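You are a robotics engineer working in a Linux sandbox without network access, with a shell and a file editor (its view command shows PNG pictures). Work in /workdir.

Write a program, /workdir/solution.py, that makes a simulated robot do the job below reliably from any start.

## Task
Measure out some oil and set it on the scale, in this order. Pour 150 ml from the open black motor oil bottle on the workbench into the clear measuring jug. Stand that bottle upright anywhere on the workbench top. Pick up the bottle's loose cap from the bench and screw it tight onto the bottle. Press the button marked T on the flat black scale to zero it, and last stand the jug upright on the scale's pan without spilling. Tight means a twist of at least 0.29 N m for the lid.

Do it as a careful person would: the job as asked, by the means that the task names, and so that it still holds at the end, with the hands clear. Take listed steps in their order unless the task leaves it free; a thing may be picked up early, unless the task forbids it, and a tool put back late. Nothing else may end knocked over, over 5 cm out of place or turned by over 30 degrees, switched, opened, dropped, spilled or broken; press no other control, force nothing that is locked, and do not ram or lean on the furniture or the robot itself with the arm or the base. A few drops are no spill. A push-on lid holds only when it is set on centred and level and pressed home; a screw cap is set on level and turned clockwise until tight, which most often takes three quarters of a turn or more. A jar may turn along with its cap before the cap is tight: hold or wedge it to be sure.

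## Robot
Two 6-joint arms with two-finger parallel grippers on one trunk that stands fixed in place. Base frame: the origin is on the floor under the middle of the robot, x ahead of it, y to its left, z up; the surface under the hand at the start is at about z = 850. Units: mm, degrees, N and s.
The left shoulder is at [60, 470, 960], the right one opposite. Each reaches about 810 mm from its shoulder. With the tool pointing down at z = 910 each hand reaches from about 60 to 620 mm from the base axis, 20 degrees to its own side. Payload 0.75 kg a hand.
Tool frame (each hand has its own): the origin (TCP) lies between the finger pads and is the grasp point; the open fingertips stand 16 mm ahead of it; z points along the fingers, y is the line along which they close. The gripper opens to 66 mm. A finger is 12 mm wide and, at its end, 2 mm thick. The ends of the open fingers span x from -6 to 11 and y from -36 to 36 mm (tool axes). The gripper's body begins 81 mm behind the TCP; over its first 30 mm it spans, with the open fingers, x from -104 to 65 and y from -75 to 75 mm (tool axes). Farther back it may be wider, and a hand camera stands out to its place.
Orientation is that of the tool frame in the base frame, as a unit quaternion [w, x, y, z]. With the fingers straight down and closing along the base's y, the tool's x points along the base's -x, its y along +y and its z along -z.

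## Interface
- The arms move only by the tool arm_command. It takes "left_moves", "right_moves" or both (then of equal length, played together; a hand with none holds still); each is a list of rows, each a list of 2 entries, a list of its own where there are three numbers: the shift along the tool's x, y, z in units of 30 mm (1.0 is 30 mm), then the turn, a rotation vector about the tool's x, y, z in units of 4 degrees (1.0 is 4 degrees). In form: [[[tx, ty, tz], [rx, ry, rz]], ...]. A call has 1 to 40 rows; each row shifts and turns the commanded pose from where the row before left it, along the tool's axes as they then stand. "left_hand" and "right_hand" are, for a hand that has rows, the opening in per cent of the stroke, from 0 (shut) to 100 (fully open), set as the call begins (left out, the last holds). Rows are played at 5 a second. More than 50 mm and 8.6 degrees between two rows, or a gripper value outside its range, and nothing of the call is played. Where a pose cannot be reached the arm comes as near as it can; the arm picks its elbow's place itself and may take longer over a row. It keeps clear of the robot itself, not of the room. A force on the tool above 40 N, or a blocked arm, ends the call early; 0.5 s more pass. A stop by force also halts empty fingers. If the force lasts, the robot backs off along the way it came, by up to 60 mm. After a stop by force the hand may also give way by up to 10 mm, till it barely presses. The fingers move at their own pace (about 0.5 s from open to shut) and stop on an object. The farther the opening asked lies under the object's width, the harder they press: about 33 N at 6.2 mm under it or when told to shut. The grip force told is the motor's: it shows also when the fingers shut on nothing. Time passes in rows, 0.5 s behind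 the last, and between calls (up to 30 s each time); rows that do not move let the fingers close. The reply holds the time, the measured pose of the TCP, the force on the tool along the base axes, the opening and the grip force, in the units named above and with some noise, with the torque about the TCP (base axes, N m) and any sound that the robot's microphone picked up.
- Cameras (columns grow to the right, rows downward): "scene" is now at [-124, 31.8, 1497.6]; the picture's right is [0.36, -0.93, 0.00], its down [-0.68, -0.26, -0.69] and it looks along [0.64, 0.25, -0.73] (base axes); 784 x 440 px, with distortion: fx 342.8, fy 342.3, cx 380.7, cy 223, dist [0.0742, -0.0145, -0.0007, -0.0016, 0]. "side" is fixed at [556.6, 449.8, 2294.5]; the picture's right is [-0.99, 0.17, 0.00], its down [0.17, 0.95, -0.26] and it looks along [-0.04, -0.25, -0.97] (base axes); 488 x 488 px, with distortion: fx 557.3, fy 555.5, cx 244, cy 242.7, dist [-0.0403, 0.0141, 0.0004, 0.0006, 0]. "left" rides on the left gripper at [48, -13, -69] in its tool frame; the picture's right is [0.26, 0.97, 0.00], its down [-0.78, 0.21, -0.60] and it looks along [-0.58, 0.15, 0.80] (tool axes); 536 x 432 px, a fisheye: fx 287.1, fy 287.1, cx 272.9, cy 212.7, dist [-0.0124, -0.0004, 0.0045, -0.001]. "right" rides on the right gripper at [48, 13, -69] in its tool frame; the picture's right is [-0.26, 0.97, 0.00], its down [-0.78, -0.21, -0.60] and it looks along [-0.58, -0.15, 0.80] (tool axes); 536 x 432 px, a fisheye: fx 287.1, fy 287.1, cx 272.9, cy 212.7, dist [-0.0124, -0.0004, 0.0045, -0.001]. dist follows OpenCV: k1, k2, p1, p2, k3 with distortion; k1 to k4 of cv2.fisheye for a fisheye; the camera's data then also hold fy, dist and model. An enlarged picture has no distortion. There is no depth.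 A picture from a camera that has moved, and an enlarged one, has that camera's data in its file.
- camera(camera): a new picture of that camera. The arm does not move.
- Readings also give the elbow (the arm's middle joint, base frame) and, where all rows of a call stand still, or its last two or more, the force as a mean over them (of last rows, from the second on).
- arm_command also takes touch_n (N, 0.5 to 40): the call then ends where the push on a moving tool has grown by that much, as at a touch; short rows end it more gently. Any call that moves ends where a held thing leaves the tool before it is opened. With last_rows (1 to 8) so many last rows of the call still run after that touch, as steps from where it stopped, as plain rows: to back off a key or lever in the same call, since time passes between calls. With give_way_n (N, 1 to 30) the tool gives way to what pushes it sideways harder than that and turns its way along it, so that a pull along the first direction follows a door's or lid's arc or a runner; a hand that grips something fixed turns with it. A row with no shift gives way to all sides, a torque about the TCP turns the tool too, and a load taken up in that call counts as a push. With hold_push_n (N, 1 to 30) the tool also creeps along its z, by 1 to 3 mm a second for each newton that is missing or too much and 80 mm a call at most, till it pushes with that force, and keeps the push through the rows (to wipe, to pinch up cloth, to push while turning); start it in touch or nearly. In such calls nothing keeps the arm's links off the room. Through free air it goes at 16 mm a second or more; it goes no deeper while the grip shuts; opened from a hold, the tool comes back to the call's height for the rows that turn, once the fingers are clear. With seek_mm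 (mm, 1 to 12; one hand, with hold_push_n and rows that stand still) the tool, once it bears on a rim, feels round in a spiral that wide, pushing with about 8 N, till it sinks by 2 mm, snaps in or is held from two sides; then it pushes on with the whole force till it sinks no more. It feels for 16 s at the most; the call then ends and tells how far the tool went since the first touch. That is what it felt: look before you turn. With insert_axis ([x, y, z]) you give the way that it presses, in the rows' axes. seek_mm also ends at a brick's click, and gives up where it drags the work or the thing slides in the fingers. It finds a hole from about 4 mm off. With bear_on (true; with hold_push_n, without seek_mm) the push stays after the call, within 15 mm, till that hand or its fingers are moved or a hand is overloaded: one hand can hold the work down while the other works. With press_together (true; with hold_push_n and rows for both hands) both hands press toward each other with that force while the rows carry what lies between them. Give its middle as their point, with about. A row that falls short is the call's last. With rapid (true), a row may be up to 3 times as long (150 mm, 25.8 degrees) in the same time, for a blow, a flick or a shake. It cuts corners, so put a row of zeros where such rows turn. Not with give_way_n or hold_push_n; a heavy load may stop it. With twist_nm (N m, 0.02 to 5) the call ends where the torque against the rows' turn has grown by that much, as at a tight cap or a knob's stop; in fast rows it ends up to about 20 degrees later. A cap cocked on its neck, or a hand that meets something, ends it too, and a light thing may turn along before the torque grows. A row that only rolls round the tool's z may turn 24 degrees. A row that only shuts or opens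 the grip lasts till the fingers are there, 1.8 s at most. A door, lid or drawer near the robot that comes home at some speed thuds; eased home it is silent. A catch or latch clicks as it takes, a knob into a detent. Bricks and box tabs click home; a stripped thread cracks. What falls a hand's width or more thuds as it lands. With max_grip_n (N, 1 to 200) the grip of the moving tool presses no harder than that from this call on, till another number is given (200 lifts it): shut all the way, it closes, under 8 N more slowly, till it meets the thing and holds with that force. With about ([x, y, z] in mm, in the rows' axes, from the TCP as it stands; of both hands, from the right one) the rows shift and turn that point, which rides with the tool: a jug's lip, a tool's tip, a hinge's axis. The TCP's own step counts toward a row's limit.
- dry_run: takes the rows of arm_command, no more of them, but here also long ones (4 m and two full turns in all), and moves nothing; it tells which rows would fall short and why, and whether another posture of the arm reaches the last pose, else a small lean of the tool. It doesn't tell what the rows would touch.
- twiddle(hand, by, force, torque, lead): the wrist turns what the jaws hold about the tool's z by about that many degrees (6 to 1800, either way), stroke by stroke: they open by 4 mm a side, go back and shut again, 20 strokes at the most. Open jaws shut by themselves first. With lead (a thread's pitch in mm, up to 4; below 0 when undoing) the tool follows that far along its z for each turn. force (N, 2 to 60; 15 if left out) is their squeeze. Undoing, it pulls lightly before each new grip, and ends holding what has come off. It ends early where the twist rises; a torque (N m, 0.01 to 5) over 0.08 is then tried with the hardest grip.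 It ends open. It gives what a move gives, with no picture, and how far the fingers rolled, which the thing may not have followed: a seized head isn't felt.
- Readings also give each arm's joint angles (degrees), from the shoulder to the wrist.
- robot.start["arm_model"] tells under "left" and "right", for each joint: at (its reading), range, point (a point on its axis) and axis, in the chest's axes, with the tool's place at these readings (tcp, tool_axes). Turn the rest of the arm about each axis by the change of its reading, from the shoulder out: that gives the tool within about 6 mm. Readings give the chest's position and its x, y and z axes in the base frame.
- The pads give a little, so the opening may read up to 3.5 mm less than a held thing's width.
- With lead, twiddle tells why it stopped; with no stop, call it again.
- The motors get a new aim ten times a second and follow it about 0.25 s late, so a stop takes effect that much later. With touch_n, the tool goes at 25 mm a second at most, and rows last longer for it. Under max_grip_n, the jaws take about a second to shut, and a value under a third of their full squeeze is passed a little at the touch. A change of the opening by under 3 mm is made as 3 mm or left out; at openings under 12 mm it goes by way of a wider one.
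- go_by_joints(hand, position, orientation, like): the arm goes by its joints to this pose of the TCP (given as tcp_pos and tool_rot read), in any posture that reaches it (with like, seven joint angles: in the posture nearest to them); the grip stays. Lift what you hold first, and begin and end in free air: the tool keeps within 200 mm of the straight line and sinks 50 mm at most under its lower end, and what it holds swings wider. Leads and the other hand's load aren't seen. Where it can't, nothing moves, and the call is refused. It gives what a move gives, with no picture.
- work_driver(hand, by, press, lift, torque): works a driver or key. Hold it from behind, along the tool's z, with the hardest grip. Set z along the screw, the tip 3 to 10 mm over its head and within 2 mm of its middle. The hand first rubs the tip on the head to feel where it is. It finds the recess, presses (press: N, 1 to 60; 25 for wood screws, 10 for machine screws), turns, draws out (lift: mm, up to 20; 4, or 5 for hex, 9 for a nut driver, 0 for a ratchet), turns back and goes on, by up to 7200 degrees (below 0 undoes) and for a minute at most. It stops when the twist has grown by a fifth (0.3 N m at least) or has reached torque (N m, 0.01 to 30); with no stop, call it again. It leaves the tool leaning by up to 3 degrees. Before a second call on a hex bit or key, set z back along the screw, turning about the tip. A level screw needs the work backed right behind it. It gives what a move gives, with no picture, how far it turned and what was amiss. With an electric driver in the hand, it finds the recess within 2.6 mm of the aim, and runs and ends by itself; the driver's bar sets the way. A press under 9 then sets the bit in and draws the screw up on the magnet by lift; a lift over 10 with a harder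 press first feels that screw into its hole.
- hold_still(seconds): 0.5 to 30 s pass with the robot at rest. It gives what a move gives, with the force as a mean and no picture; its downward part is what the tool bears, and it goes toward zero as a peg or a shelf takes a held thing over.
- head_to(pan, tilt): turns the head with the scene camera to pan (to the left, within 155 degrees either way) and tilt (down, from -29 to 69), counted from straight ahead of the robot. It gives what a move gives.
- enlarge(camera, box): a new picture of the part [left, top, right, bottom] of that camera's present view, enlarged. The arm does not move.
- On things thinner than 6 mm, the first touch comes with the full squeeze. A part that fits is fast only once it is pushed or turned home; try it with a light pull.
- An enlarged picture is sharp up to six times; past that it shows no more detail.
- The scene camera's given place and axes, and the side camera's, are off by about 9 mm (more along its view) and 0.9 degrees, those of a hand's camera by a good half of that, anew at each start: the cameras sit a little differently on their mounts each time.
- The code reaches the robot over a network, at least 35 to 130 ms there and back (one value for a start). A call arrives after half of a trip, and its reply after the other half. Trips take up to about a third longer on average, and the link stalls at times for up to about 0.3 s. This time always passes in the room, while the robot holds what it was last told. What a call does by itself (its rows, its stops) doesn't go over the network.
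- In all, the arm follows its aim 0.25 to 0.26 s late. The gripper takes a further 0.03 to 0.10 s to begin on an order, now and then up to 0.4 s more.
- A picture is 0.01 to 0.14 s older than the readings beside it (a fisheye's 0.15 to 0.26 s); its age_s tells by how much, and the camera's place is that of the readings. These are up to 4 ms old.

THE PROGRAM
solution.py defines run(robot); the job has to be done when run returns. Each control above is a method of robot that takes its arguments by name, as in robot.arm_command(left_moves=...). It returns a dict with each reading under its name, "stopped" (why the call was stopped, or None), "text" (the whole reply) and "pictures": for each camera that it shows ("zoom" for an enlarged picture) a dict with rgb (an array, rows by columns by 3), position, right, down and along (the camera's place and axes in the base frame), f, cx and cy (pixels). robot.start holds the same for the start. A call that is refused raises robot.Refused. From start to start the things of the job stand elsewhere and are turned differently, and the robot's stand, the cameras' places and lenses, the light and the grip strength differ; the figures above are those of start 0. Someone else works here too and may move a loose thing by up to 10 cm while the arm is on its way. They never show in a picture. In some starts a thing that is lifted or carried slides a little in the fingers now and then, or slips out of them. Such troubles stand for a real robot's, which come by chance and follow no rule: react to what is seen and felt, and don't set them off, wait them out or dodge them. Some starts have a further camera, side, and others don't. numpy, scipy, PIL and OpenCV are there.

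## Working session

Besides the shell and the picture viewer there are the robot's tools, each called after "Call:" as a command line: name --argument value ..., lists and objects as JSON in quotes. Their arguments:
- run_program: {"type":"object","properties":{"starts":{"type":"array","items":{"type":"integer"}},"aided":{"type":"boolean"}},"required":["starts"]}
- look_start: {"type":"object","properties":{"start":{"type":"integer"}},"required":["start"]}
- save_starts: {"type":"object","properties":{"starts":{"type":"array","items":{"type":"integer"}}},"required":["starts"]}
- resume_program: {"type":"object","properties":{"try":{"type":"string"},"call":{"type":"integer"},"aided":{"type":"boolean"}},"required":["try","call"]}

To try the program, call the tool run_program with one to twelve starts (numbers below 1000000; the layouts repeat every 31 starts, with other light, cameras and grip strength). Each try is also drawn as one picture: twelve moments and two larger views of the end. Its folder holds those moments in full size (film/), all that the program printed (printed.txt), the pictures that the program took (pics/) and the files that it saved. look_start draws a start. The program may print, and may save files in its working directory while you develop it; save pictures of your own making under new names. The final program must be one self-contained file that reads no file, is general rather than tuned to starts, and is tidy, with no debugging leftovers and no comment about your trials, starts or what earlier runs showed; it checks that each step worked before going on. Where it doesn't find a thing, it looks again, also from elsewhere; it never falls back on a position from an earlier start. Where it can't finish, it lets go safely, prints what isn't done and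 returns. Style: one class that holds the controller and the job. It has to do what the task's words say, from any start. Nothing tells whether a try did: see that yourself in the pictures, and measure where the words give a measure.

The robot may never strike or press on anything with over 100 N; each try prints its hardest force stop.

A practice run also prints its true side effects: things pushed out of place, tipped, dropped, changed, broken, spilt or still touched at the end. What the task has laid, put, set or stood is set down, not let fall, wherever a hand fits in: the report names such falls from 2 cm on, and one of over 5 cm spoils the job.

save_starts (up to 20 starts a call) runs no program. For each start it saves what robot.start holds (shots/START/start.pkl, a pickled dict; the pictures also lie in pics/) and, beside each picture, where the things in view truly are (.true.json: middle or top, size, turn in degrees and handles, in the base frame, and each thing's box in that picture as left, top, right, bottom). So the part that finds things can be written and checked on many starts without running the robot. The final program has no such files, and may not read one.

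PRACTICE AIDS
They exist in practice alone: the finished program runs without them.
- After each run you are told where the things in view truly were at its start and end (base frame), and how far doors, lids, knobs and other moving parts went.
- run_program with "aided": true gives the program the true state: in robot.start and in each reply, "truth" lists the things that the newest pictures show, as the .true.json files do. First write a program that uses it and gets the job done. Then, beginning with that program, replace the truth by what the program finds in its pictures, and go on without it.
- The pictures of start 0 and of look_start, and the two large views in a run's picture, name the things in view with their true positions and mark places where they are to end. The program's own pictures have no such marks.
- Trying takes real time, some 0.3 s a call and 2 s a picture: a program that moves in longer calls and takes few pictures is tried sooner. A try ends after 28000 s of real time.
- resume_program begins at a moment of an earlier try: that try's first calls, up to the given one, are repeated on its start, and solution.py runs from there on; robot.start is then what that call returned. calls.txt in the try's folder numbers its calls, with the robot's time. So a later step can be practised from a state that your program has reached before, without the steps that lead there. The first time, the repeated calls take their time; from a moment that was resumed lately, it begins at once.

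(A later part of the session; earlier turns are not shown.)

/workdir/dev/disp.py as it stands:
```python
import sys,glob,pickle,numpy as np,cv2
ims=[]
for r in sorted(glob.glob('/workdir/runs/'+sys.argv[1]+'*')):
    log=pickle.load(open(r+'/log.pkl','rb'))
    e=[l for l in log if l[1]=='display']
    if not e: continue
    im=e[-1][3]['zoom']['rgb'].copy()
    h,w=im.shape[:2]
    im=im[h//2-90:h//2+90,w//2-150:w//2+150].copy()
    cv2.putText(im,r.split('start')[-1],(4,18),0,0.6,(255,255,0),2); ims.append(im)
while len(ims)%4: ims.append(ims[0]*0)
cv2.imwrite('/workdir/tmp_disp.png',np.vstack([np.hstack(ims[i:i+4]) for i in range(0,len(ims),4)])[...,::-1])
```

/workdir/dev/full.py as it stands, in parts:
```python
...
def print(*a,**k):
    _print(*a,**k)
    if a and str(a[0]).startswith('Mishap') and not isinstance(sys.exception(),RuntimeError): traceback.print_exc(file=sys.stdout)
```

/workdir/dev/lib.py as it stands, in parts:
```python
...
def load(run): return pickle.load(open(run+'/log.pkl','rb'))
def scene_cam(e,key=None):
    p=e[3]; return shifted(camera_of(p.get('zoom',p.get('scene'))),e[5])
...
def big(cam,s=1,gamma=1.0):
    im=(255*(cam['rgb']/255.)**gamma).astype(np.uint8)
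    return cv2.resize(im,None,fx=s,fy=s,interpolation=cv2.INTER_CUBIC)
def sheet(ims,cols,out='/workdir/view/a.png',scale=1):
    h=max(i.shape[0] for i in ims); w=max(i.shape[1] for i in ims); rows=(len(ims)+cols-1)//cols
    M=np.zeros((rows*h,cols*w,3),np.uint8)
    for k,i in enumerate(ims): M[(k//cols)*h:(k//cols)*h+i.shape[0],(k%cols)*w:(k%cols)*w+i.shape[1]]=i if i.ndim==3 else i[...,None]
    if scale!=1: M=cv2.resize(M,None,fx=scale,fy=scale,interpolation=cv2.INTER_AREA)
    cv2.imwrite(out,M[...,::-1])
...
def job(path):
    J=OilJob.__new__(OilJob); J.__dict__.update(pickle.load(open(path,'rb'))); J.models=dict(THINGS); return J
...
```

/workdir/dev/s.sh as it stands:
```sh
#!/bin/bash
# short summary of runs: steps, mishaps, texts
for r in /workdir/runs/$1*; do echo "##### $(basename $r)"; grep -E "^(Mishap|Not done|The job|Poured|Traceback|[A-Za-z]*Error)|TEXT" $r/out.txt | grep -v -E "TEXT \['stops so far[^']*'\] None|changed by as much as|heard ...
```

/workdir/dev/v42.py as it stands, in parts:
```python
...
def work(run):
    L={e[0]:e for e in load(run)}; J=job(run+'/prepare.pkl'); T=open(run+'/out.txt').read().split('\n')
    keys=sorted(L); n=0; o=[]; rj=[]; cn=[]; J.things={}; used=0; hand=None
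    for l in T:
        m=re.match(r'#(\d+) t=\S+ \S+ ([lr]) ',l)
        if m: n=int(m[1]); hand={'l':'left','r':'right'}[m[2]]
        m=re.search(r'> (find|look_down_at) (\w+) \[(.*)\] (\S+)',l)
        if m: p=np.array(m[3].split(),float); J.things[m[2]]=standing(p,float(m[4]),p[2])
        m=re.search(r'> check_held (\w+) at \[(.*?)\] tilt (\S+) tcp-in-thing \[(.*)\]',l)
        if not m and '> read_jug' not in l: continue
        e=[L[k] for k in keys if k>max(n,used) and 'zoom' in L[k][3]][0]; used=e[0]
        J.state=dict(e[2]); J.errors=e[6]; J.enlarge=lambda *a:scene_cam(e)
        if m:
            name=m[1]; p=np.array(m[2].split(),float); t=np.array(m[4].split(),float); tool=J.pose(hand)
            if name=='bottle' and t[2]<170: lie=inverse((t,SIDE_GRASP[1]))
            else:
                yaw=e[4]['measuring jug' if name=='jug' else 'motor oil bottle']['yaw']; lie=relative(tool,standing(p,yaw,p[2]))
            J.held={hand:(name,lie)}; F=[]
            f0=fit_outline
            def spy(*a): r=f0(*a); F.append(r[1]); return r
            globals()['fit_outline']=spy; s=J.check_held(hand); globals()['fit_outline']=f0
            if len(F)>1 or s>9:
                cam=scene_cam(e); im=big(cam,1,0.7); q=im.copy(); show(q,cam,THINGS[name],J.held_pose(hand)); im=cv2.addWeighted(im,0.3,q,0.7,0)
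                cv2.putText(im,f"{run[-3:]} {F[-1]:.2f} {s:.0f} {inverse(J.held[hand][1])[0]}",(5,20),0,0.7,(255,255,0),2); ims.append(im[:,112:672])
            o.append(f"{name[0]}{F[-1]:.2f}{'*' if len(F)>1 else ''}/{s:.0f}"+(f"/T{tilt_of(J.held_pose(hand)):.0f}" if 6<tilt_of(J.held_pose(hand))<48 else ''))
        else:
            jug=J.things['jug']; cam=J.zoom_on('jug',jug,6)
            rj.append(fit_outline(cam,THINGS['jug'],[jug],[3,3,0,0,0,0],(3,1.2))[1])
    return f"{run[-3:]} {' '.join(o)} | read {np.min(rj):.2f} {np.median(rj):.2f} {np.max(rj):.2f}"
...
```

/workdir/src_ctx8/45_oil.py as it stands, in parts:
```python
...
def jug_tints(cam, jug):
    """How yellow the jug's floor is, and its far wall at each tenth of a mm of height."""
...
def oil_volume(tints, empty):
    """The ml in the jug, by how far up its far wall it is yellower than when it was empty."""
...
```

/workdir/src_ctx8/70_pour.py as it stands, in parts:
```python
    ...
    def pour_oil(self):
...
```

Call:
run_program --starts '[170,171,177,183,184,185,193,194,196,199,203,207]' --aided true

```text
start 170: the program ran to its end; ended at 550 s after 471 calls; force stops 0; side effects: none; picture: runs/038_start170/film.png
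truly, at the start (base frame, mm): motor oil bottle middle [438.0, 382.0, 961.0], turned -97.0 degrees; measuring jug middle [393.0, 148.0, 922.0], turned -23.0 degrees; parts scale tare button middle [314.0, -145.0, 869.0], slid to -0.0 (shut 0.0, open 2.0); parts scale pan top [418.0, -90.0, 868.0], turned -90.0 degrees; lid middle [350.0, 270.0, 861.0], turned -90.0 degrees; plastic tag middle [581.0, -319.0, 851.0], turned -90.0 degrees; terminal clamp bolt middle [631.0, -438.0, 861.0], turned to -0.0 degrees (shut 0.0, open 720.0); battery terminal clamp middle [632.0, -458.0, 859.0], turned -98.0 degrees
truly, at the end (base frame, mm): motor oil bottle middle [348.0, 173.0, 961.0], turned 56.0 degrees; measuring jug middle [433.0, -90.0, 940.0], turned 4.0 degrees; workbench top top [780.0, -220.0, 850.0], turned -90.0 degrees; parts scale tare button middle [314.0, -145.0, 869.0], slid to -0.0 (shut 0.0, open 2.0); parts scale pan top [418.0, -90.0, 868.0], turned -90.0 degrees; vice jaw middle [270.0, 660.0, 920.0], slid to 0.0 (shut 0.0, open 80.0); vice screw bar middle [195.0, 660.0, 896.0], turned to 0.0 degrees (shut 0.0, open 200.0)
truly, parts that move: parts scale tare button slides from 0 (shut) to 2 (open) mm: -0 at the start, -0 to 1.5 on the way, -0 at the end; terminal clamp bolt turns from 0 (shut) to 720 (open) degrees: -0 at the start, -0 to -0 on the way, -0 at the end; vice jaw slides from 0 (shut) to 80 (open) mm: 0 at the start, 0 to 0 on the way, 0 at the end; vice screw bar turns from 0 (shut) to 200 (open) degrees: 0 at the start, 0 to 0 on the way, 0 at the end; black card end turns from 0 (shut) to 150 (open) degrees: 0 at the start, 0 to 0 on the way, 0 at the end; purple battery pack release button slides from 0 (shut) to 3 (open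) mm: -0 at the start, -0 to -0 on the way, -0 at the end; black card end turns from 0 (shut) to 150 (open) degrees: 0 at the start, 0 to 0 on the way, 0 at the end; black card end turns from 0 (shut) to 150 (open) degrees: 0 at the start, 0 to 0 on the way, 0 at the end

start 171: the program ran to its end; ended at 447 s after 365 calls; force stops 0; side effects: none; picture: runs/038_start171/film.png
truly, at the start (base frame, mm): motor oil bottle middle [410.0, 492.0, 961.0], turned -141.0 degrees; measuring jug middle [322.0, 157.0, 922.0], turned 155.0 degrees; parts scale tare button middle [264.0, -95.0, 869.0], slid to -0.0 (shut 0.0, open 2.0); parts scale pan top [368.0, -40.0, 868.0], turned -90.0 degrees; lid middle [300.0, 320.0, 861.0], turned -90.0 degrees; spare purple pack release button middle [553.0, -652.0, 892.0], slid to -0.0 (shut 0.0, open 3.0); battery terminal clamp middle [582.0, -408.0, 859.0], turned -98.0 degrees; terminal clamp bolt middle [581.0, -388.0, 861.0], turned to -0.0 degrees (shut 0.0, open 720.0); red box flap middle [577.0, -390.0, 851.0], turned -90.0 degrees; round cream release button middle [624.0, -386.0, 900.0], slid to -0.0 (shut 0.0, open 4.0); plastic tag middle [531.0, -269.0, 851.0], turned -90.0 degrees
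truly, at the end (base frame, mm): motor oil bottle middle [433.0, 624.0, 961.0], turned -148.0 degrees; measuring jug middle [392.0, 135.0, 922.0], turned 162.0 degrees; workbench top top [730.0, -170.0, 850.0], turned -90.0 degrees; parts scale tare button middle [264.0, -95.0, 869.0], slid to -0.0 (shut 0.0, open 2.0); parts scale pan top [368.0, -40.0, 868.0], turned -90.0 degrees; lid middle [433.0, 624.0, 1067.0], turned -174.0 degrees; vice jaw middle [220.0, 710.0, 920.0], slid to 0.0 (shut 0.0, open 80.0); vice screw bar middle [145.0, 710.0, 896.0], turned to 0.0 degrees (shut 0.0, open 200.0); spare purple pack release button middle [553.0, -652.0, 892.0], slid to -0.0 (shut 0.0, open 3.0); spare cover bolt middle [530.0, 590.0, 863.0], turned -90.0 degrees
truly, parts that move: parts scale tare button slides from 0 (shut) to 2 (open) mm: -0 at the start, -0 to -0 on the way, -0 at the end; spare purple pack release button slides from 0 (shut) to 3 (open) mm: -0 at the start, -0 to -0 on the way, -0 at the end; terminal clamp bolt turns from 0 (shut) to 720 (open) degrees: -0 at the start, -0 to -0 on the way, -0 at the end; round cream release button slides from 0 (shut) to 4 (open) mm: -0 at the start, -0 to -0 on the way, -0 at the end; vice jaw slides from 0 (shut) to 80 (open) mm: 0 at the start, 0 to 0 on the way, 0 at the end; vice screw bar turns from 0 (shut) to 200 (open) degrees: 0 at the start, 0 to 0 on the way, 0 at the end; purple battery pack release button slides from 0 (shut) to 3 (open) mm: -0 at the start, -0 to -0 on the way, -0 at the end; black card end turns from 0 (shut) to 150 (open) degrees: 0 at the start, 0 to 0 on the way, 0 at the end

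start 177: the program ran to its end; ended at 516 s after 429 calls; force stops 0; side effects: none; picture: runs/038_start177/film.png
truly, at the start (base frame, mm): motor oil bottle middle [485.0, 337.0, 961.0], turned -137.0 degrees; measuring jug middle [333.0, 105.0, 922.0], turned 0.0 degrees; parts scale tare button middle [314.0, -145.0, 869.0], slid to -0.0 (shut 0.0, open 2.0); parts scale pan top [418.0, -90.0, 868.0], turned -90.0 degrees; lid middle [350.0, 270.0, 861.0], turned -90.0 degrees; plastic tag middle [581.0, -319.0, 851.0], turned -90.0 degrees; terminal clamp bolt middle [631.0, -438.0, 861.0], turned to -0.0 degrees (shut 0.0, open 720.0); battery terminal clamp middle [632.0, -458.0, 859.0], turned -98.0 degrees; red box flap middle [627.0, -440.0, 851.0], turned -90.0 degrees
truly, at the end (base frame, mm): motor oil bottle middle [333.0, 102.0, 961.0], turned 79.0 degrees; measuring jug middle [432.0, -77.0, 940.0], turned 41.0 degrees; parts scale tare button middle [314.0, -145.0, 869.0], slid to -0.0 (shut 0.0, open 2.0); parts scale pan top [418.0, -90.0, 868.0], turned -90.0 degrees; vice jaw middle [270.0, 660.0, 920.0], slid to 0.0 (shut 0.0, open 80.0); vice screw bar middle [195.0, 660.0, 896.0], turned to 0.0 degrees (shut 0.0, open 200.0); spare purple pack release button middle [603.0, -702.0, 892.0], slid to -0.0 (shut 0.0, open 3.0)
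truly, parts that move: parts scale tare button slides from 0 (shut) to 2 (open) mm: -0 at the start, -0 to 1.5 on the way, -0 at the end; terminal clamp bolt turns from 0 (shut) to 720 (open) degrees: -0 at the start, -0 to -0 on the way, -0 at the end; vice jaw slides from 0 (shut) to 80 (open) mm: 0 at the start, 0 to 0 on the way, 0 at the end; vice screw bar turns from 0 (shut) to 200 (open) degrees: 0 at the start, 0 to 0 on the way, 0 at the end; black card end turns from 0 (shut) to 150 (open) degrees: 0 at the start, 0 to 0 on the way, 0 at the end; purple battery pack release button slides from 0 (shut) to 3 (open) mm: -0 at the start, -0 to -0 on the way, -0 at the end; black card end turns from 0 (shut) to 150 (open) degrees: 0 at the start, 0 to 0 on the way, 0 at the end; black card end turns from 0 (shut) to 150 (open) degrees: 0 at the start, 0 to 0 on the way, 0 at the end

start 183: the program ran to its end; ended at 538 s after 449 calls; force stops 0; side effects: none; picture: runs/038_start183/film.png
truly, at the start (base frame, mm): motor oil bottle middle [436.0, 271.0, 961.0], turned 127.0 degrees; measuring jug middle [426.0, -25.0, 922.0], turned -178.0 degrees; parts scale tare button middle [414.0, -345.0, 869.0], slid to -0.0 (shut 0.0, open 2.0); parts scale pan top [518.0, -290.0, 868.0], turned -90.0 degrees; vice jaw middle [370.0, 460.0, 920.0], slid to 0.0 (shut 0.0, open 80.0); vice screw bar middle [295.0, 460.0, 896.0], turned to 0.0 degrees (shut 0.0, open 200.0); parts scale middle [500.0, -290.0, 859.0], turned -90.0 degrees
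truly, at the end (base frame, mm): motor oil bottle middle [430.0, 216.0, 961.0], turned -104.0 degrees; measuring jug middle [503.0, -277.0, 940.0], turned 155.0 degrees; parts scale tare button middle [414.0, -345.0, 869.0], slid to -0.0 (shut 0.0, open 2.0); parts scale pan top [518.0, -290.0, 868.0], turned -90.0 degrees; vice jaw middle [370.0, 460.0, 920.0], slid to 0.0 (shut 0.0, open 80.0); vice screw bar middle [295.0, 460.0, 896.0], turned to 0.0 degrees (shut 0.0, open 200.0)
truly, parts that move: parts scale tare button slides from 0 (shut) to 2 (open) mm: -0 at the start, -0 to 2 on the way, -0 at the end; vice jaw slides from 0 (shut) to 80 (open) mm: 0 at the start, 0 to 0 on the way, 0 at the end; vice screw bar turns from 0 (shut) to 200 (open) degrees: 0 at the start, 0 to 0 on the way, 0 at the end; black card end turns from 0 (shut) to 150 (open) degrees: 0 at the start, 0 to 0 on the way, 0 at the end; purple battery pack release button slides from 0 (shut) to 3 (open) mm: -0 at the start, -0 to -0 on the way, -0 at the end; terminal clamp bolt turns from 0 (shut) to 720 (open) degrees: -0 at the start, -0 to -0 on the way, -0 at the end; round cream release button slides from 0 (shut) to 4 (open) mm: -0 at the start, -0 to -0 on the way, -0 at the end; black card end turns from 0 (shut) to 150 (open) degrees: 0 at the start, 0 to 0 on the way, 0 at the end

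start 184: the program ran to its end; ended at 553 s after 434 calls; force stops 0; side effects: none; picture: runs/038_start184/film.png
truly, at the start (base frame, mm): motor oil bottle middle [392.0, 395.0, 961.0], turned 159.0 degrees; measuring jug middle [401.0, 133.0, 922.0], turned -48.0 degrees; parts scale tare button middle [314.0, -145.0, 869.0], slid to -0.0 (shut 0.0, open 2.0); parts scale pan top [418.0, -90.0, 868.0], turned -90.0 degrees; lid middle [350.0, 270.0, 861.0], turned -90.0 degrees; plastic tag middle [581.0, -319.0, 851.0], turned -90.0 degrees; terminal clamp bolt middle [631.0, -438.0, 861.0], turned to -0.0 degrees (shut 0.0, open 720.0); battery terminal clamp middle [632.0, -458.0, 859.0], turned -98.0 degrees; red box flap middle [627.0, -440.0, 851.0], turned -90.0 degrees
truly, at the end (base frame, mm): motor oil bottle middle [336.0, 131.0, 961.0], turned -115.0 degrees; measuring jug middle [427.0, -103.0, 940.0], turned -61.0 degrees; workbench top top [780.0, -220.0, 850.0], turned -90.0 degrees; parts scale tare button middle [314.0, -145.0, 869.0], slid to -0.0 (shut 0.0, open 2.0); parts scale pan top [418.0, -90.0, 868.0], turned -90.0 degrees; vice jaw middle [270.0, 660.0, 920.0], slid to 0.0 (shut 0.0, open 80.0); vice screw bar middle [195.0, 660.0, 896.0], turned to 0.0 degrees (shut 0.0, open 200.0)
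truly, parts that move: parts scale tare button slides from 0 (shut) to 2 (open) mm: -0 at the start, -0 to 2 on the way, -0 at the end; terminal clamp bolt turns from 0 (shut) to 720 (open) degrees: -0 at the start, -0 to -0 on the way, -0 at the end; vice jaw slides from 0 (shut) to 80 (open) mm: 0 at the start, 0 to 0 on the way, 0 at the end; vice screw bar turns from 0 (shut) to 200 (open) degrees: 0 at the start, 0 to 0 on the way, 0 at the end; black card end turns from 0 (shut) to 150 (open) degrees: 0 at the start, 0 to 0 on the way, 0 at the end; purple battery pack release button slides from 0 (shut) to 3 (open) mm: -0 at the start, -0 to -0 on the way, -0 at the end; black card end turns from 0 (shut) to 150 (open) degrees: 0 at the start, 0 to 0 on the way, 0 at the end; black card end turns from 0 (shut) to 150 (open) degrees: 0 at the start, 0 to 0 on the way, 0 at the end

start 185: the program ran to its end; ended at 557 s after 462 calls; force stops 0; side effects: none; picture: runs/038_start185/film.png
truly, at the start (base frame, mm): motor oil bottle middle [432.0, 358.0, 961.0], turned -47.0 degrees; measuring jug middle [456.0, 3.0, 922.0], turned 29.0 degrees; parts scale tare button middle [414.0, -245.0, 869.0], slid to -0.0 (shut 0.0, open 2.0); parts scale pan top [518.0, -190.0, 868.0], turned -90.0 degrees; lid middle [450.0, 170.0, 861.0], turned -90.0 degrees; vice jaw middle [370.0, 560.0, 920.0], slid to 0.0 (shut 0.0, open 80.0)
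truly, at the end (base frame, mm): motor oil bottle middle [444.0, 209.0, 961.0], turned 48.0 degrees; measuring jug middle [534.0, -186.0, 940.0], turned 9.0 degrees; workbench top top [880.0, -320.0, 850.0], turned -90.0 degrees; parts scale tare button middle [414.0, -245.0, 869.0], slid to -0.0 (shut 0.0, open 2.0); parts scale pan top [518.0, -190.0, 868.0], turned -90.0 degrees; vice jaw middle [370.0, 560.0, 920.0], slid to 0.0 (shut 0.0, open 80.0); vice screw bar middle [295.0, 560.0, 896.0], turned to 0.0 degrees (shut 0.0, open 200.0)
truly, parts that move: parts scale tare button slides from 0 (shut) to 2 (open) mm: -0 at the start, -0 to 1.5 on the way, -0 at the end; vice jaw slides from 0 (shut) to 80 (open) mm: 0 at the start, 0 to 0 on the way, 0 at the end; vice screw bar turns from 0 (shut) to 200 (open) degrees: 0 at the start, 0 to 0 on the way, 0 at the end; purple battery pack release button slides from 0 (shut) to 3 (open) mm: -0 at the start, -0 to -0 on the way, -0 at the end; black card end turns from 0 (shut) to 150 (open) degrees: 0 at the start, 0 to 0 on the way, 0 at the end; terminal clamp bolt turns from 0 (shut) to 720 (open) degrees: -0 at the start, -0 to -0 on the way, -0 at the end; round cream release button slides from 0 (shut) to 4 (open) mm: -0 at the start, -0 to -0 on the way, -0 at the end; black card end turns from 0 (shut) to 150 (open) degrees: 0 at the start, 0 to 0 on the way, 0 at the end

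start 193: the program ran to its end; ended at 525 s after 427 calls; force stops 0; side effects: none; picture: runs/038_start193/film.png
truly, at the start (base frame, mm): motor oil bottle middle [503.0, 384.0, 961.0], turned 96.0 degrees; measuring jug middle [406.0, 109.0, 922.0], turned 159.0 degrees; parts scale tare button middle [314.0, -145.0, 869.0], slid to -0.0 (shut 0.0, open 2.0); parts scale pan top [418.0, -90.0, 868.0], turned -90.0 degrees; lid middle [350.0, 270.0, 861.0], turned -90.0 degrees; plastic tag middle [581.0, -319.0, 851.0], turned -90.0 degrees; terminal clamp bolt middle [631.0, -438.0, 861.0], turned to -0.0 degrees (shut 0.0, open 720.0); battery terminal clamp middle [632.0, -458.0, 859.0], turned -98.0 degrees; red box flap middle [627.0, -440.0, 851.0], turned -90.0 degrees
truly, at the end (base frame, mm): motor oil bottle middle [352.0, 209.0, 961.0], turned -141.0 degrees; measuring jug middle [402.0, -96.0, 940.0], turned -175.0 degrees; workbench top top [780.0, -220.0, 850.0], turned -90.0 degrees; parts scale tare button middle [314.0, -145.0, 869.0], slid to -0.0 (shut 0.0, open 2.0); parts scale pan top [418.0, -90.0, 868.0], turned -90.0 degrees; vice jaw middle [270.0, 660.0, 920.0], slid to 0.0 (shut 0.0, open 80.0); vice screw bar middle [195.0, 660.0, 896.0], turned to 0.0 degrees (shut 0.0, open 200.0); lid middle [352.0, 209.0, 1066.0], turned -112.0 degrees
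truly, parts that move: parts scale tare button slides from 0 (shut) to 2 (open) mm: -0 at the start, -0 to 1.3 on the way, -0 at the end; terminal clamp bolt turns from 0 (shut) to 720 (open) degrees: -0 at the start, -0 to -0 on the way, -0 at the end; vice jaw slides from 0 (shut) to 80 (open) mm: 0 at the start, 0 to 0 on the way, 0 at the end; vice screw bar turns from 0 (shut) to 200 (open) degrees: 0 at the start, 0 to 0 on the way, 0 at the end; purple battery pack release button slides from 0 (shut) to 3 (open) mm: -0 at the start, -0 to -0 on the way, -0 at the end; black card end turns from 0 (shut) to 150 (open) degrees: 0 at the start, 0 to 0 on the way, 0 at the end; black card end turns from 0 (shut) to 150 (open) degrees: 0 at the start, 0 to 0 on the way, 0 at the end; black card end turns from 0 (shut) to 150 (open) degrees: 0 at the start, 0 to 0 on the way, 0 at the end

start 194: the program ran to its end; ended at 462 s after 393 calls; force stops 0; side effects: none; picture: runs/038_start194/film.png
truly, at the start (base frame, mm): motor oil bottle middle [434.0, 376.0, 961.0], turned -31.0 degrees; measuring jug middle [416.0, 63.0, 922.0], turned 126.0 degrees; workbench top top [780.0, -270.0, 850.0], turned -90.0 degrees; parts scale tare button middle [314.0, -195.0, 869.0], slid to -0.0 (shut 0.0, open 2.0); parts scale pan top [418.0, -140.0, 868.0], turned -90.0 degrees; lid middle [350.0, 220.0, 861.0], turned -90.0 degrees; plastic tag middle [581.0, -369.0, 851.0], turned -90.0 degrees; terminal clamp bolt middle [631.0, -488.0, 861.0], turned to -0.0 degrees (shut 0.0, open 720.0); battery terminal clamp middle [632.0, -508.0, 859.0], turned -98.0 degrees; red box flap middle [627.0, -490.0, 851.0], turned -90.0 degrees
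truly, at the end (base frame, mm): motor oil bottle middle [348.0, 208.0, 961.0], turned 38.0 degrees; measuring jug middle [413.0, -125.0, 940.0], turned 114.0 degrees; workbench top top [780.0, -270.0, 850.0], turned -90.0 degrees; parts scale tare button middle [314.0, -195.0, 869.0], slid to -0.0 (shut 0.0, open 2.0); parts scale pan top [418.0, -140.0, 868.0], turned -90.0 degrees; vice jaw middle [270.0, 610.0, 920.0], slid to 0.0 (shut 0.0, open 80.0); vice screw bar middle [195.0, 610.0, 896.0], turned to 0.0 degrees (shut 0.0, open 200.0); lid middle [348.0, 208.0, 1066.0], turned -131.0 degrees
truly, parts that move: parts scale tare button slides from 0 (shut) to 2 (open) mm: -0 at the start, -0 to 2 on the way, -0 at the end; terminal clamp bolt turns from 0 (shut) to 720 (open) degrees: -0 at the start, -0 to -0 on the way, -0 at the end; vice jaw slides from 0 (shut) to 80 (open) mm: 0 at the start, 0 to 0 on the way, 0 at the end; vice screw bar turns from 0 (shut) to 200 (open) degrees: 0 at the start, 0 to 0 on the way, 0 at the end; purple battery pack release button slides from 0 (shut) to 3 (open) mm: -0 at the start, -0 to -0 on the way, -0 at the end; black card end turns from 0 (shut) to 150 (open) degrees: 0 at the start, 0 to 0 on the way, 0 at the end; black card end turns from 0 (shut) to 150 (open) degrees: 0 at the start, 0 to 0 on the way, 0 at the end; black card end turns from 0 (shut) to 150 (open) degrees: 0 at the start, 0 to 0 on the way, 0 at the end

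start 196: the program ran to its end; ended at 547 s after 436 calls; force stops 0; side effects: none; picture: runs/038_start196/film.png
truly, at the start (base frame, mm): motor oil bottle middle [433.0, 515.0, 961.0], turned 65.0 degrees; measuring jug middle [385.0, 94.0, 922.0], turned 171.0 degrees; workbench top top [780.0, -220.0, 850.0], turned -90.0 degrees; parts scale tare button middle [314.0, -145.0, 869.0], slid to -0.0 (shut 0.0, open 2.0); parts scale pan top [418.0, -90.0, 868.0], turned -90.0 degrees; lid middle [350.0, 270.0, 861.0], turned -90.0 degrees; plastic tag middle [581.0, -319.0, 851.0], turned -90.0 degrees; vice jaw middle [270.0, 660.0, 920.0], slid to 0.0 (shut 0.0, open 80.0); terminal clamp bolt middle [631.0, -438.0, 861.0], turned to -0.0 degrees (shut 0.0, open 720.0); battery terminal clamp middle [632.0, -458.0, 859.0], turned -98.0 degrees; red box flap middle [627.0, -440.0, 851.0], turned -90.0 degrees
truly, at the end (base frame, mm): motor oil bottle middle [355.0, 195.0, 961.0], turned -142.0 degrees; measuring jug middle [413.0, -79.0, 940.0], turned 121.0 degrees; workbench top top [780.0, -220.0, 850.0], turned -90.0 degrees; parts scale tare button middle [314.0, -145.0, 869.0], slid to -0.0 (shut 0.0, open 2.0); parts scale pan top [418.0, -90.0, 868.0], turned -90.0 degrees; vice jaw middle [270.0, 660.0, 920.0], slid to 0.0 (shut 0.0, open 80.0); vice screw bar middle [195.0, 660.0, 896.0], turned to 0.0 degrees (shut 0.0, open 200.0)
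truly, parts that move: parts scale tare button slides from 0 (shut) to 2 (open) mm: -0 at the start, -0 to 1.3 on the way, -0 at the end; vice jaw slides from 0 (shut) to 80 (open) mm: 0 at the start, 0 to 0 on the way, 0 at the end; terminal clamp bolt turns from 0 (shut) to 720 (open) degrees: -0 at the start, -0 to -0 on the way, -0 at the end; vice screw bar turns from 0 (shut) to 200 (open) degrees: 0 at the start, 0 to 0 on the way, 0 at the end; purple battery pack release button slides from 0 (shut) to 3 (open) mm: -0 at the start, -0 to -0 on the way, -0 at the end; black card end turns from 0 (shut) to 150 (open) degrees: 0 at the start, 0 to 0 on the way, 0 at the end; black card end turns from 0 (shut) to 150 (open) degrees: 0 at the start, 0 to 0 on the way, 0 at the end; black card end turns from 0 (shut) to 150 (open) degrees: 0 at the start, 0 to 0 on the way, 0 at the end

start 199: the program ran to its end; ended at 576 s after 459 calls; force stops 0; side effects: none; picture: runs/038_start199/film.png
truly, at the start (base frame, mm): motor oil bottle middle [437.0, 499.0, 961.0], turned 116.0 degrees; measuring jug middle [366.0, 196.0, 922.0], turned 5.0 degrees; parts scale tare button middle [264.0, -95.0, 869.0], slid to -0.0 (shut 0.0, open 2.0); parts scale pan top [368.0, -40.0, 868.0], turned -90.0 degrees; lid middle [300.0, 320.0, 861.0], turned -90.0 degrees; spare purple pack release button middle [553.0, -652.0, 892.0], slid to -0.0 (shut 0.0, open 3.0); battery terminal clamp middle [582.0, -408.0, 859.0], turned -98.0 degrees; terminal clamp bolt middle [581.0, -388.0, 861.0], turned to -0.0 degrees (shut 0.0, open 720.0); red box flap middle [577.0, -390.0, 851.0], turned -90.0 degrees; round cream release button middle [624.0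, -386.0, 900.0], slid to -0.0 (shut 0.0, open 4.0); plastic tag middle [531.0, -269.0, 851.0], turned -90.0 degrees; spare purple pack middle [600.0, -645.0, 875.0], turned -82.0 degrees
truly, at the end (base frame, mm): motor oil bottle middle [297.0, 191.0, 961.0], turned -124.0 degrees; measuring jug middle [363.0, -25.0, 940.0], turned 74.0 degrees; parts scale tare button middle [264.0, -95.0, 869.0], slid to -0.0 (shut 0.0, open 2.0); parts scale pan top [368.0, -40.0, 868.0], turned -90.0 degrees; vice jaw middle [220.0, 710.0, 920.0], slid to 0.0 (shut 0.0, open 80.0); vice screw bar middle [145.0, 710.0, 896.0], turned to 0.0 degrees (shut 0.0, open 200.0); spare purple pack release button middle [553.0, -652.0, 892.0], slid to -0.0 (shut 0.0, open 3.0); spare cover bolt middle [530.0, 590.0, 863.0], turned -90.0 degrees
truly, parts that move: parts scale tare button slides from 0 (shut) to 2 (open) mm: -0 at the start, -0 to 1.8 on the way, -0 at the end; spare purple pack release button slides from 0 (shut) to 3 (open) mm: -0 at the start, -0 to -0 on the way, -0 at the end; terminal clamp bolt turns from 0 (shut) to 720 (open) degrees: -0 at the start, -0 to -0 on the way, -0 at the end; round cream release button slides from 0 (shut) to 4 (open) mm: -0 at the start, -0 to -0 on the way, -0 at the end; vice jaw slides from 0 (shut) to 80 (open) mm: 0 at the start, 0 to 0 on the way, 0 at the end; vice screw bar turns from 0 (shut) to 200 (open) degrees: 0 at the start, 0 to 0 on the way, 0 at the end; purple battery pack release button slides from 0 (shut) to 3 (open) mm: -0 at the start, -0 to -0 on the way, -0 at the end; black card end turns from 0 (shut) to 150 (open) degrees: 0 at the start, 0 to 0 on the way, 0 at the end

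start 203: the program ran to its end; ended at 504 s after 410 calls; force stops 0; side effects: none; picture: runs/038_start203/film.png
truly, at the start (base frame, mm): motor oil bottle middle [391.0, 330.0, 961.0], turned 139.0 degrees; measuring jug middle [380.0, -24.0, 922.0], turned 165.0 degrees; parts scale tare button middle [364.0, -295.0, 869.0], slid to -0.0 (shut 0.0, open 2.0); parts scale pan top [468.0, -240.0, 868.0], turned -90.0 degrees; lid middle [400.0, 120.0, 861.0], turned -90.0 degrees; parts scale middle [450.0, -240.0, 859.0], turned -90.0 degrees; vice jaw middle [320.0, 510.0, 920.0], slid to 0.0 (shut 0.0, open 80.0); vice screw bar middle [245.0, 510.0, 896.0], turned to 0.0 degrees (shut 0.0, open 200.0)
truly, at the end (base frame, mm): motor oil bottle middle [399.0, 221.0, 961.0], turned 48.0 degrees; measuring jug middle [458.0, -229.0, 940.0], turned 143.0 degrees; workbench top top [830.0, -370.0, 850.0], turned -90.0 degrees; parts scale tare button middle [364.0, -295.0, 869.0], slid to -0.0 (shut 0.0, open 2.0); parts scale pan top [468.0, -240.0, 868.0], turned -90.0 degrees; vice jaw middle [320.0, 510.0, 920.0], slid to 0.0 (shut 0.0, open 80.0); vice screw bar middle [245.0, 510.0, 896.0], turned to 0.0 degrees (shut 0.0, open 200.0); lid middle [399.0, 221.0, 1066.0], turned 77.0 degrees
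truly, parts that move: parts scale tare button slides from 0 (shut) to 2 (open) mm: -0 at the start, -0 to 2 on the way, -0 at the end; vice jaw slides from 0 (shut) to 80 (open) mm: 0 at the start, 0 to 0 on the way, 0 at the end; vice screw bar turns from 0 (shut) to 200 (open) degrees: 0 at the start, 0 to 0 on the way, 0 at the end; black card end turns from 0 (shut) to 150 (open) degrees: 0 at the start, 0 to 0 on the way, 0 at the end; purple battery pack release button slides from 0 (shut) to 3 (open) mm: -0 at the start, -0 to -0 on the way, -0 at the end; terminal clamp bolt turns from 0 (shut) to 720 (open) degrees: -0 at the start, -0 to -0 on the way, -0 at the end; round cream release button slides from 0 (shut) to 4 (open) mm: -0 at the start, -0 to -0 on the way, -0 at the end; black card end turns from 0 (shut) to 150 (open) degrees: 0 at the start, 0 to 0 on the way, 0 at the end

start 207: the program ran to its end; ended at 554 s after 473 calls; force stops 0; side effects: none; picture: runs/038_start207/film.png
truly, at the start (base frame, mm): motor oil bottle middle [431.0, 470.0, 961.0], turned -113.0 degrees; measuring jug middle [313.0, 164.0, 922.0], turned -13.0 degrees; parts scale tare button middle [264.0, -95.0, 869.0], slid to -0.0 (shut 0.0, open 2.0); parts scale pan top [368.0, -40.0, 868.0], turned -90.0 degrees; lid middle [300.0, 320.0, 861.0], turned -90.0 degrees; spare purple pack release button middle [553.0, -652.0, 892.0], slid to -0.0 (shut 0.0, open 3.0); battery terminal clamp middle [582.0, -408.0, 859.0], turned -98.0 degrees; terminal clamp bolt middle [581.0, -388.0, 861.0], turned to -0.0 degrees (shut 0.0, open 720.0); red box flap middle [577.0, -390.0, 851.0], turned -90.0 degrees; round cream release button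 middle [624.0, -386.0, 900.0], slid to -0.0 (shut 0.0, open 4.0); plastic tag middle [531.0, -269.0, 851.0], turned -90.0 degrees
truly, at the end (base frame, mm): motor oil bottle middle [274.0, 147.0, 961.0], turned -95.0 degrees; measuring jug middle [379.0, -62.0, 940.0], turned -47.0 degrees; workbench top top [730.0, -170.0, 850.0], turned -90.0 degrees; parts scale tare button middle [264.0, -95.0, 869.0], slid to -0.0 (shut 0.0, open 2.0); parts scale pan top [368.0, -40.0, 868.0], turned -90.0 degrees; vice jaw middle [220.0, 710.0, 920.0], slid to 0.0 (shut 0.0, open 80.0); vice screw bar middle [145.0, 710.0, 896.0], turned to 0.0 degrees (shut 0.0, open 200.0); spare purple pack release button middle [553.0, -652.0, 892.0], slid to -0.0 (shut 0.0, open 3.0); spare cover bolt middle [530.0, 590.0, 863.0], turned -90.0 degrees
truly, parts that move: parts scale tare button slides from 0 (shut) to 2 (open) mm: -0 at the start, -0 to 2 on the way, -0 at the end; spare purple pack release button slides from 0 (shut) to 3 (open) mm: -0 at the start, -0 to -0 on the way, -0 at the end; terminal clamp bolt turns from 0 (shut) to 720 (open) degrees: -0 at the start, -0 to -0 on the way, -0 at the end; round cream release button slides from 0 (shut) to 4 (open) mm: -0 at the start, -0 to -0 on the way, -0 at the end; vice jaw slides from 0 (shut) to 80 (open) mm: 0 at the start, 0 to 0 on the way, 0 at the end; vice screw bar turns from 0 (shut) to 200 (open) degrees: 0 at the start, 0 to 0 on the way, 0 at the end; purple battery pack release button slides from 0 (shut) to 3 (open) mm: -0 at the start, -0 to -0 on the way, -0 at the end; black card end turns from 0 (shut) to 150 (open) degrees: 0 at the start, 0 to 0 on the way, 0 at the end
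```

```bash
cd /workdir; dev/s.sh 038 130; python3 dev/disp.py 038; sed -n '/STEP tighten_cap/,$p' runs/038_start171/out.txt | grep -v "^#" | cut -c1-170 | head -50
```

```text
##### 038_start170
Poured about 148 ml.
#392   TEXT ['stopped in row 16 (left hand): the torque grew by the amount asked; the commanded pose is now the measured one'] sto
The job is done.
##### 038_start171
Poured about 149 ml.
Mishap: the jug is out of reach.
Not done: screw the cap on, zero the scale, stand the jug on the pan.
##### 038_start177
Poured about 148 ml.
#349   TEXT ['stopped in row 17 (left hand): the torque grew by the amount asked; the commanded pose is now the measured one'] sto
The job is done.
##### 038_start183
Poured about 152 ml.
#364   TEXT ['stopped in row 15 (left hand): the torque grew by the amount asked; the commanded pose is now the measured one'] sto
The job is done.
##### 038_start184
Poured about 151 ml.
#359   TEXT ['stopped in row 18 (left hand): the torque grew by the amount asked; the commanded pose is now the measured one'] sto
The job is done.
##### 038_start185
Poured about 145 ml.
Mishap: something is in the right hand's way.
#388   TEXT ['stopped in row 18 (left hand): the torque grew by the amount asked; the commanded pose is now the measured one'] sto
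The job is done.
##### 038_start193
Poured about 145 ml.
#349   TEXT ['stopped in row 16 (left hand): the torque grew by the amount asked; the commanded pose is now the measured one'] sto
The job is done.
##### 038_start194
Poured about 148 ml.
#317   TEXT ['stopped in row 16 (left hand): the torque grew by the amount asked; the commanded pose is now the measured one'] sto
The job is done.
##### 038_start196
Poured about 149 ml.
#348   TEXT ['stopped in row 15 (left hand): the torque grew by the amount asked; the commanded pose is now the measured one'] sto
The job is done.
##### 038_start199
Poured about 149 ml.
#380   TEXT ['stopped in row 17 (left hand): the torque grew by the amount asked; the commanded pose is now the measured one'] sto
The job is done.
##### 038_start203
Poured about 150 ml.
#332   TEXT ['stopped in row 21 (left hand): the torque grew by the amount asked; the commanded pose is now the measured one'] sto
The job is done.
##### 038_start207
Poured about 153 ml.
#390   TEXT ['stopped in row 16 (left hand): the torque grew by the amount asked; the commanded pose is now the measured one'] sto
The job is done.
=== STEP tighten_cap t 242.9 real 1028
   ~ refit bottle head fit=1.82 moved=0.0,0.0 at [418.7 252.4]
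   > find bottle [418.7 252.4 850. ] -39.5
   ~ part [1, 1, 8] n=3 [ 418.8  252.5 1062.4] 0.01
   > cap_on_neck None
   ~ refit cap head fit=1.74 moved=0.1,0.0 at [295.9 321.5]
   > find cap [295.9 321.5 850. ] 0.0
   ~ refit bottle head fit=1.83 moved=0.1,0.1 at [418.6 252.4]
   > find bottle [418.6 252.4 850. ] -39.4
   ~ refit jug head fit=1.57 moved=0.4,0.1 at [330.3 153.7]
   > find jug [330.3 153.7 850. ] 153.9
   ~ refit scale head fit=1.82 moved=0.1,0.0 at [348.2 -36.9]
   > find scale [348.2 -36.9 850. ] 0.3
   ~ refit cap head fit=2.03 moved=0.3,0.0 at [295.7 321.2]
   ~ refit cap hand fit=1.55 moved=0.8,0.0 at [295.9 322. ]
   > look_down_at cap [295.9 322.  850. ] 0.0
   ~ part [3, 3, 3] n=3 [ 404.8  271.  1098.9] 1.25
   ~ part [5, 5, 2] n=13 [419.1 252.4 851.2] 1.77
   ~ refit capped head fit=1.81 moved=2.3,3.1 at [421.3 252.6]
   > find bottle [421.3 252.6 850. ] -42.5
   ~ part [1, 1, 8] n=3 [ 421.2  252.8 1055.5] 1.45
   > cap_on_neck 205.46400008432738
   > start_cap ('DONE', {'mot': ([426.0, 250.0, 961.0], 136.0, 0), 'mea': ([322.0, 157.0, 922.0], 155.0, 0), 'lid': ([426.0, 250.0, 1067.0], 110.0, 0)})
   ~ refit capped head fit=1.81 moved=0.1,0.2 at [421.3 252.6]
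   > find bottle [421.3 252.6 850. ] -42.7
   ~ refit jug head fit=1.57 moved=0.1,0.1 at [330.3 153.7]
   > find jug [330.3 153.7 850. ] 154.0
   ~ refit scale head fit=1.82 moved=0.0,0.0 at [348.1 -36.9]
   > find scale [348.1 -36.9 850. ] 0.3
   ~ refit jug head fit=1.43 moved=3.3,0.3 at [333.2 155.3]
   ~ refit jug hand fit=1.59 moved=2.5,0.6 at [331.3 153.6]
   > look_down_at jug [331.3 153.6 850. ] 154.2
   ~ part [4, 1.5, 4] n=6 [290.1 115.6 995.1] 1.71
   > check_held jug at [331.4 160.1 876.5] tilt 2.7 tcp-in-thing [ 22.7  50.4 124.9] slid 4 o=3.2
   ~ refit capped head fit=1.26 moved=2.4,1.8 at [423.4 253.8]
   ~ refit scale head fit=1.87 moved=0.1,0.0 at [348.2 -37. ]
   ~ refit capped head fit=1.50 moved=0.4,0.0 at [423.7 254.1]
   ~ part [4, 1.5, 4] n=6 [360.   94.9 998.7] 1.18
   ~ part [4, 1.5, 4] n=42 [ 358.5   96.2 1000.2] 1.73
   > check_held jug at [405.4 124.8 875.2] tilt 6.0 tcp-in-thing [ 21.3  51.5 130.1] slid 5 o=9.9
   ~ refit jug head fit=1.69 moved=1.3,2.4 at [401.6 133. ]
   > find jug [401.6 133.  850. ] 161.1
   > put_jug_at ('DONE', {'mot': ([426.0, 250.0, 961.0], 136.0, 0), 'mea': ([392.0, 135.0, 922.0], 162.0, 0), 'lid': ([426.0, 250.0, 1067.0], 110.0, 0)})
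   ~ refit capped head fit=1.75 moved=2.6,2.6 at [421.6 252.7]
   ~ refit capped hand fit=1.72 moved=0.3,0.1 at [421.8 252.9]
   > look_down_at bottle [421.8 252.9 850. ] -42.0
   ~ part [4, 1.5, 4] n=6 [ 421.6  253.  1090.9] 1.82
   > check_held bottle at [422.5 252.5 877.7] tilt 0.2 tcp-in-thing [  0.7   0.4 212.5] slid 1 o=38.3
   ~ refit jug head fit=1.69 moved=0.1,0.3 at [401.7 133.1]
   ~ refit scale head fit=1.83 moved=0.1,0.0 at [348.2 -36.9]
```

View /workdir/tmp_disp.png

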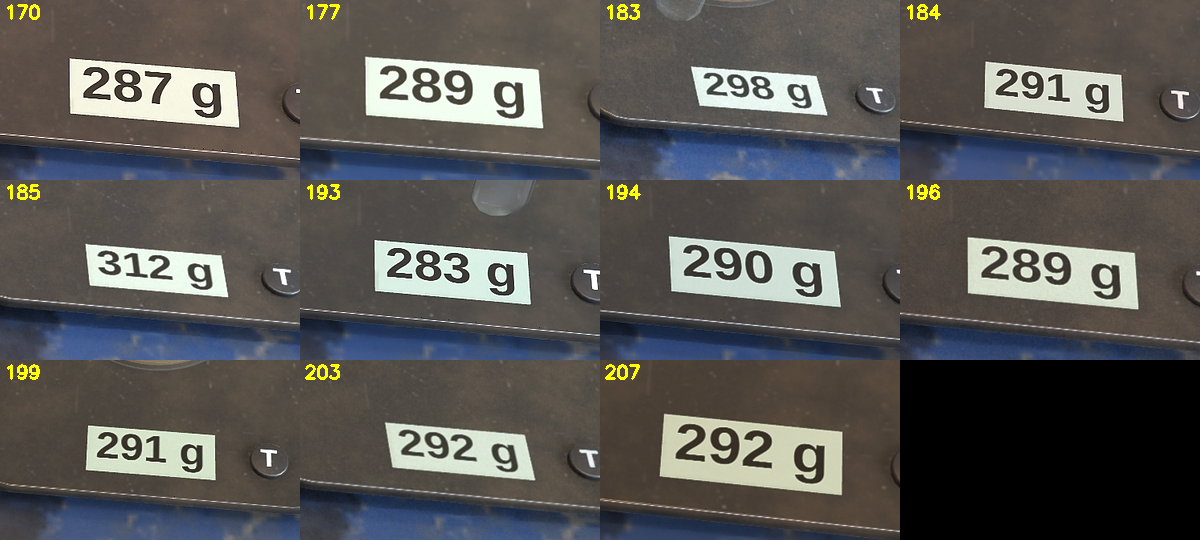

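```bash
cd /workdir && grep -E "read_jug|readjug|find jug|refit jug" runs/038_start185/out.txt | sed -n '1,60p' | sed -e 's/   > read_jug//' | tr '\n' ';' | cut -c1-2500; cat > dev/v56.py <<'E'
exec(open('/workdir/dev/lib.py').read())
run='/workdir/runs/038_start185'; L=load(run); J=job(run+'/pour_oil.pkl')
jug=J.things['jug']; print(jug[0])
Z=[e for e in L if e[1]=='pour_oil' and 'zoom' in e[3]]
ims=[]
for e in (Z[-30],Z[-10],Z[-4],Z[-2]):
    cam=scene_cam(e); im=big(cam,1); print(e[0],e[4]['measuring jug'])
    t=jug_tints(cam,jug[0]); v=oil_volume(t,J.empty_jug); print(v)
    ims.append(im)
sheet(ims,2)
E
python3 dev/v56.py
```

```text
   ~ refit jug head fit=1.48 moved=0.9,0.5 at [442.9  -4.8];   ~ refit jug head fit=0.64 moved=1.4,0.4 at [444.7 369.8];   ~ refit jug head fit=0.56 moved=1.0,1.9 at [ 446.9 -149.1];   ~ refit jug head fit=0.44 moved=2.4,1.1 at [393.8 664.4];   > find jug [442.9  -4.8 850. ] 29.5;   ~ refit jug head fit=1.38 moved=2.0,0.1 at [444.9  -4.8];   ~ refit jug head fit=1.41 moved=1.5,1.2 at [445.   -3.2];   ~ refit jug head fit=1.41 moved=0.1,0.0 at [444.9  -3.3]; t=198.5 tilt=54.40 V=0.0; t=202.4 tilt=67.43 V=0.0; t=203.3 tilt=68.75 V=0.0; t=204.3 tilt=70.03 V=0.0; t=205.5 tilt=71.76 V=0.0; t=206.4 tilt=73.22 V=0.0; t=207.4 tilt=74.35 V=0.0; t=208.4 tilt=76.04 V=0.0; t=209.4 tilt=77.60 V=0.0; t=210.4 tilt=78.81 V=0.0; t=211.4 tilt=80.63 V=0.0; t=212.4 tilt=81.93 V=0.0; t=213.4 tilt=83.49 V=0.0; t=214.4 tilt=85.07 V=0.0; t=215.4 tilt=86.77 V=0.0; t=216.4 tilt=88.42 V=0.4;   ~ readjug 1.28; t=217.4 tilt=89.08 V=12.3;   ~ readjug 1.28; t=218.3 tilt=90.21 V=20.0;   ~ readjug 1.25; t=219.3 tilt=90.32 V=23.8; t=220.4 tilt=91.08 V=43.1;   ~ readjug 1.28; t=221.4 tilt=91.34 V=60.5;   ~ readjug 1.29; t=222.4 tilt=91.67 V=87.4;   ~ readjug 1.24; t=223.6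 tilt=91.71 V=99.9;   ~ readjug 1.22; t=224.6 tilt=91.71 V=109.5;   ~ readjug 1.18; t=225.5 tilt=91.83 V=121.4;   ~ readjug 1.20; t=226.5 tilt=91.79 V=131.0;   ~ readjug 1.24; t=227.5 tilt=90.89 V=138.5;   ~ readjug 1.21; t=232.3 tilt=78.61 V=144.5;   ~ refit jug head fit=1.26 moved=0.4,0.1 at [445.4  -3.3];   ~ refit jug head fit=1.53 moved=3.9,0.7 at [441.6  -4.6];   > find jug [441.6  -4.6 850. ] 29.2;   ~ refit jug head fit=1.52 moved=0.1,0.0 at [441.7  -4.6];   > find jug [441.7  -4.6 850. ] 29.2;   ~ refit jug head fit=1.52 moved=0.1,0.0 at [441.6  -4.6];   ~ refit jug head fit=1.53 moved=0.1,0.0 at [441.7  -4.6];   > find jug [441.7  -4.6 850. ] 29.2;   ~ refit jug head fit=1.52 moved=0.0,0.0 at [441.7  -4.6];   > find jug [441.7  -4.6 850. ] 29.2;   ~ refit jug head fit=1.53 moved=0.0,0.0 at [441.7  -4.5];   ~ refit jug head fit=0.19 moved=1.7,0.0 at [ 494.6 -168.9];   ~ refit jug head fit=1.50 moved=0.0,0.1 at [441.7  -4.5];
[445.    -3.24 850.  ]
146 {'name': 'measuring jug', 'centre': [456.0, 3.0, 922.0], 'size': [173.0, 120.0, 145.0], 'yaw': 29.0, 'tilt': 0, 'foot_top_z': [850.0, 995.0], 'handles': [[526.0, 41.0, 930.0]]}
0.08333333333333333
187 {'name': 'measuring jug', 'centre': [456.0, 3.0, 922.0], 'size': [173.0, 120.0, 145.0], 'yaw': 29.0, 'tilt': 0, 'foot_top_z': [850.0, 995.0], 'handles': [[526.0, 41.0, 930.0]]}
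43.137715355601834
199 {'name': 'measuring jug', 'centre': [456.0, 3.0, 922.0], 'size': [173.0, 120.0, 145.0], 'yaw': 29.0, 'tilt': 0, 'foot_top_z': [850.0, 995.0], 'handles': [[526.0, 41.0, 930.0]]}
131.04528902075873
204 {'name': 'measuring jug', 'centre': [456.0, 3.0, 922.0], 'size': [173.0, 120.0, 145.0], 'yaw': 29.0, 'tilt': 0, 'foot_top_z': [850.0, 995.0], 'handles': [[526.0, 41.0, 930.0]]}
144.50303363327978
```

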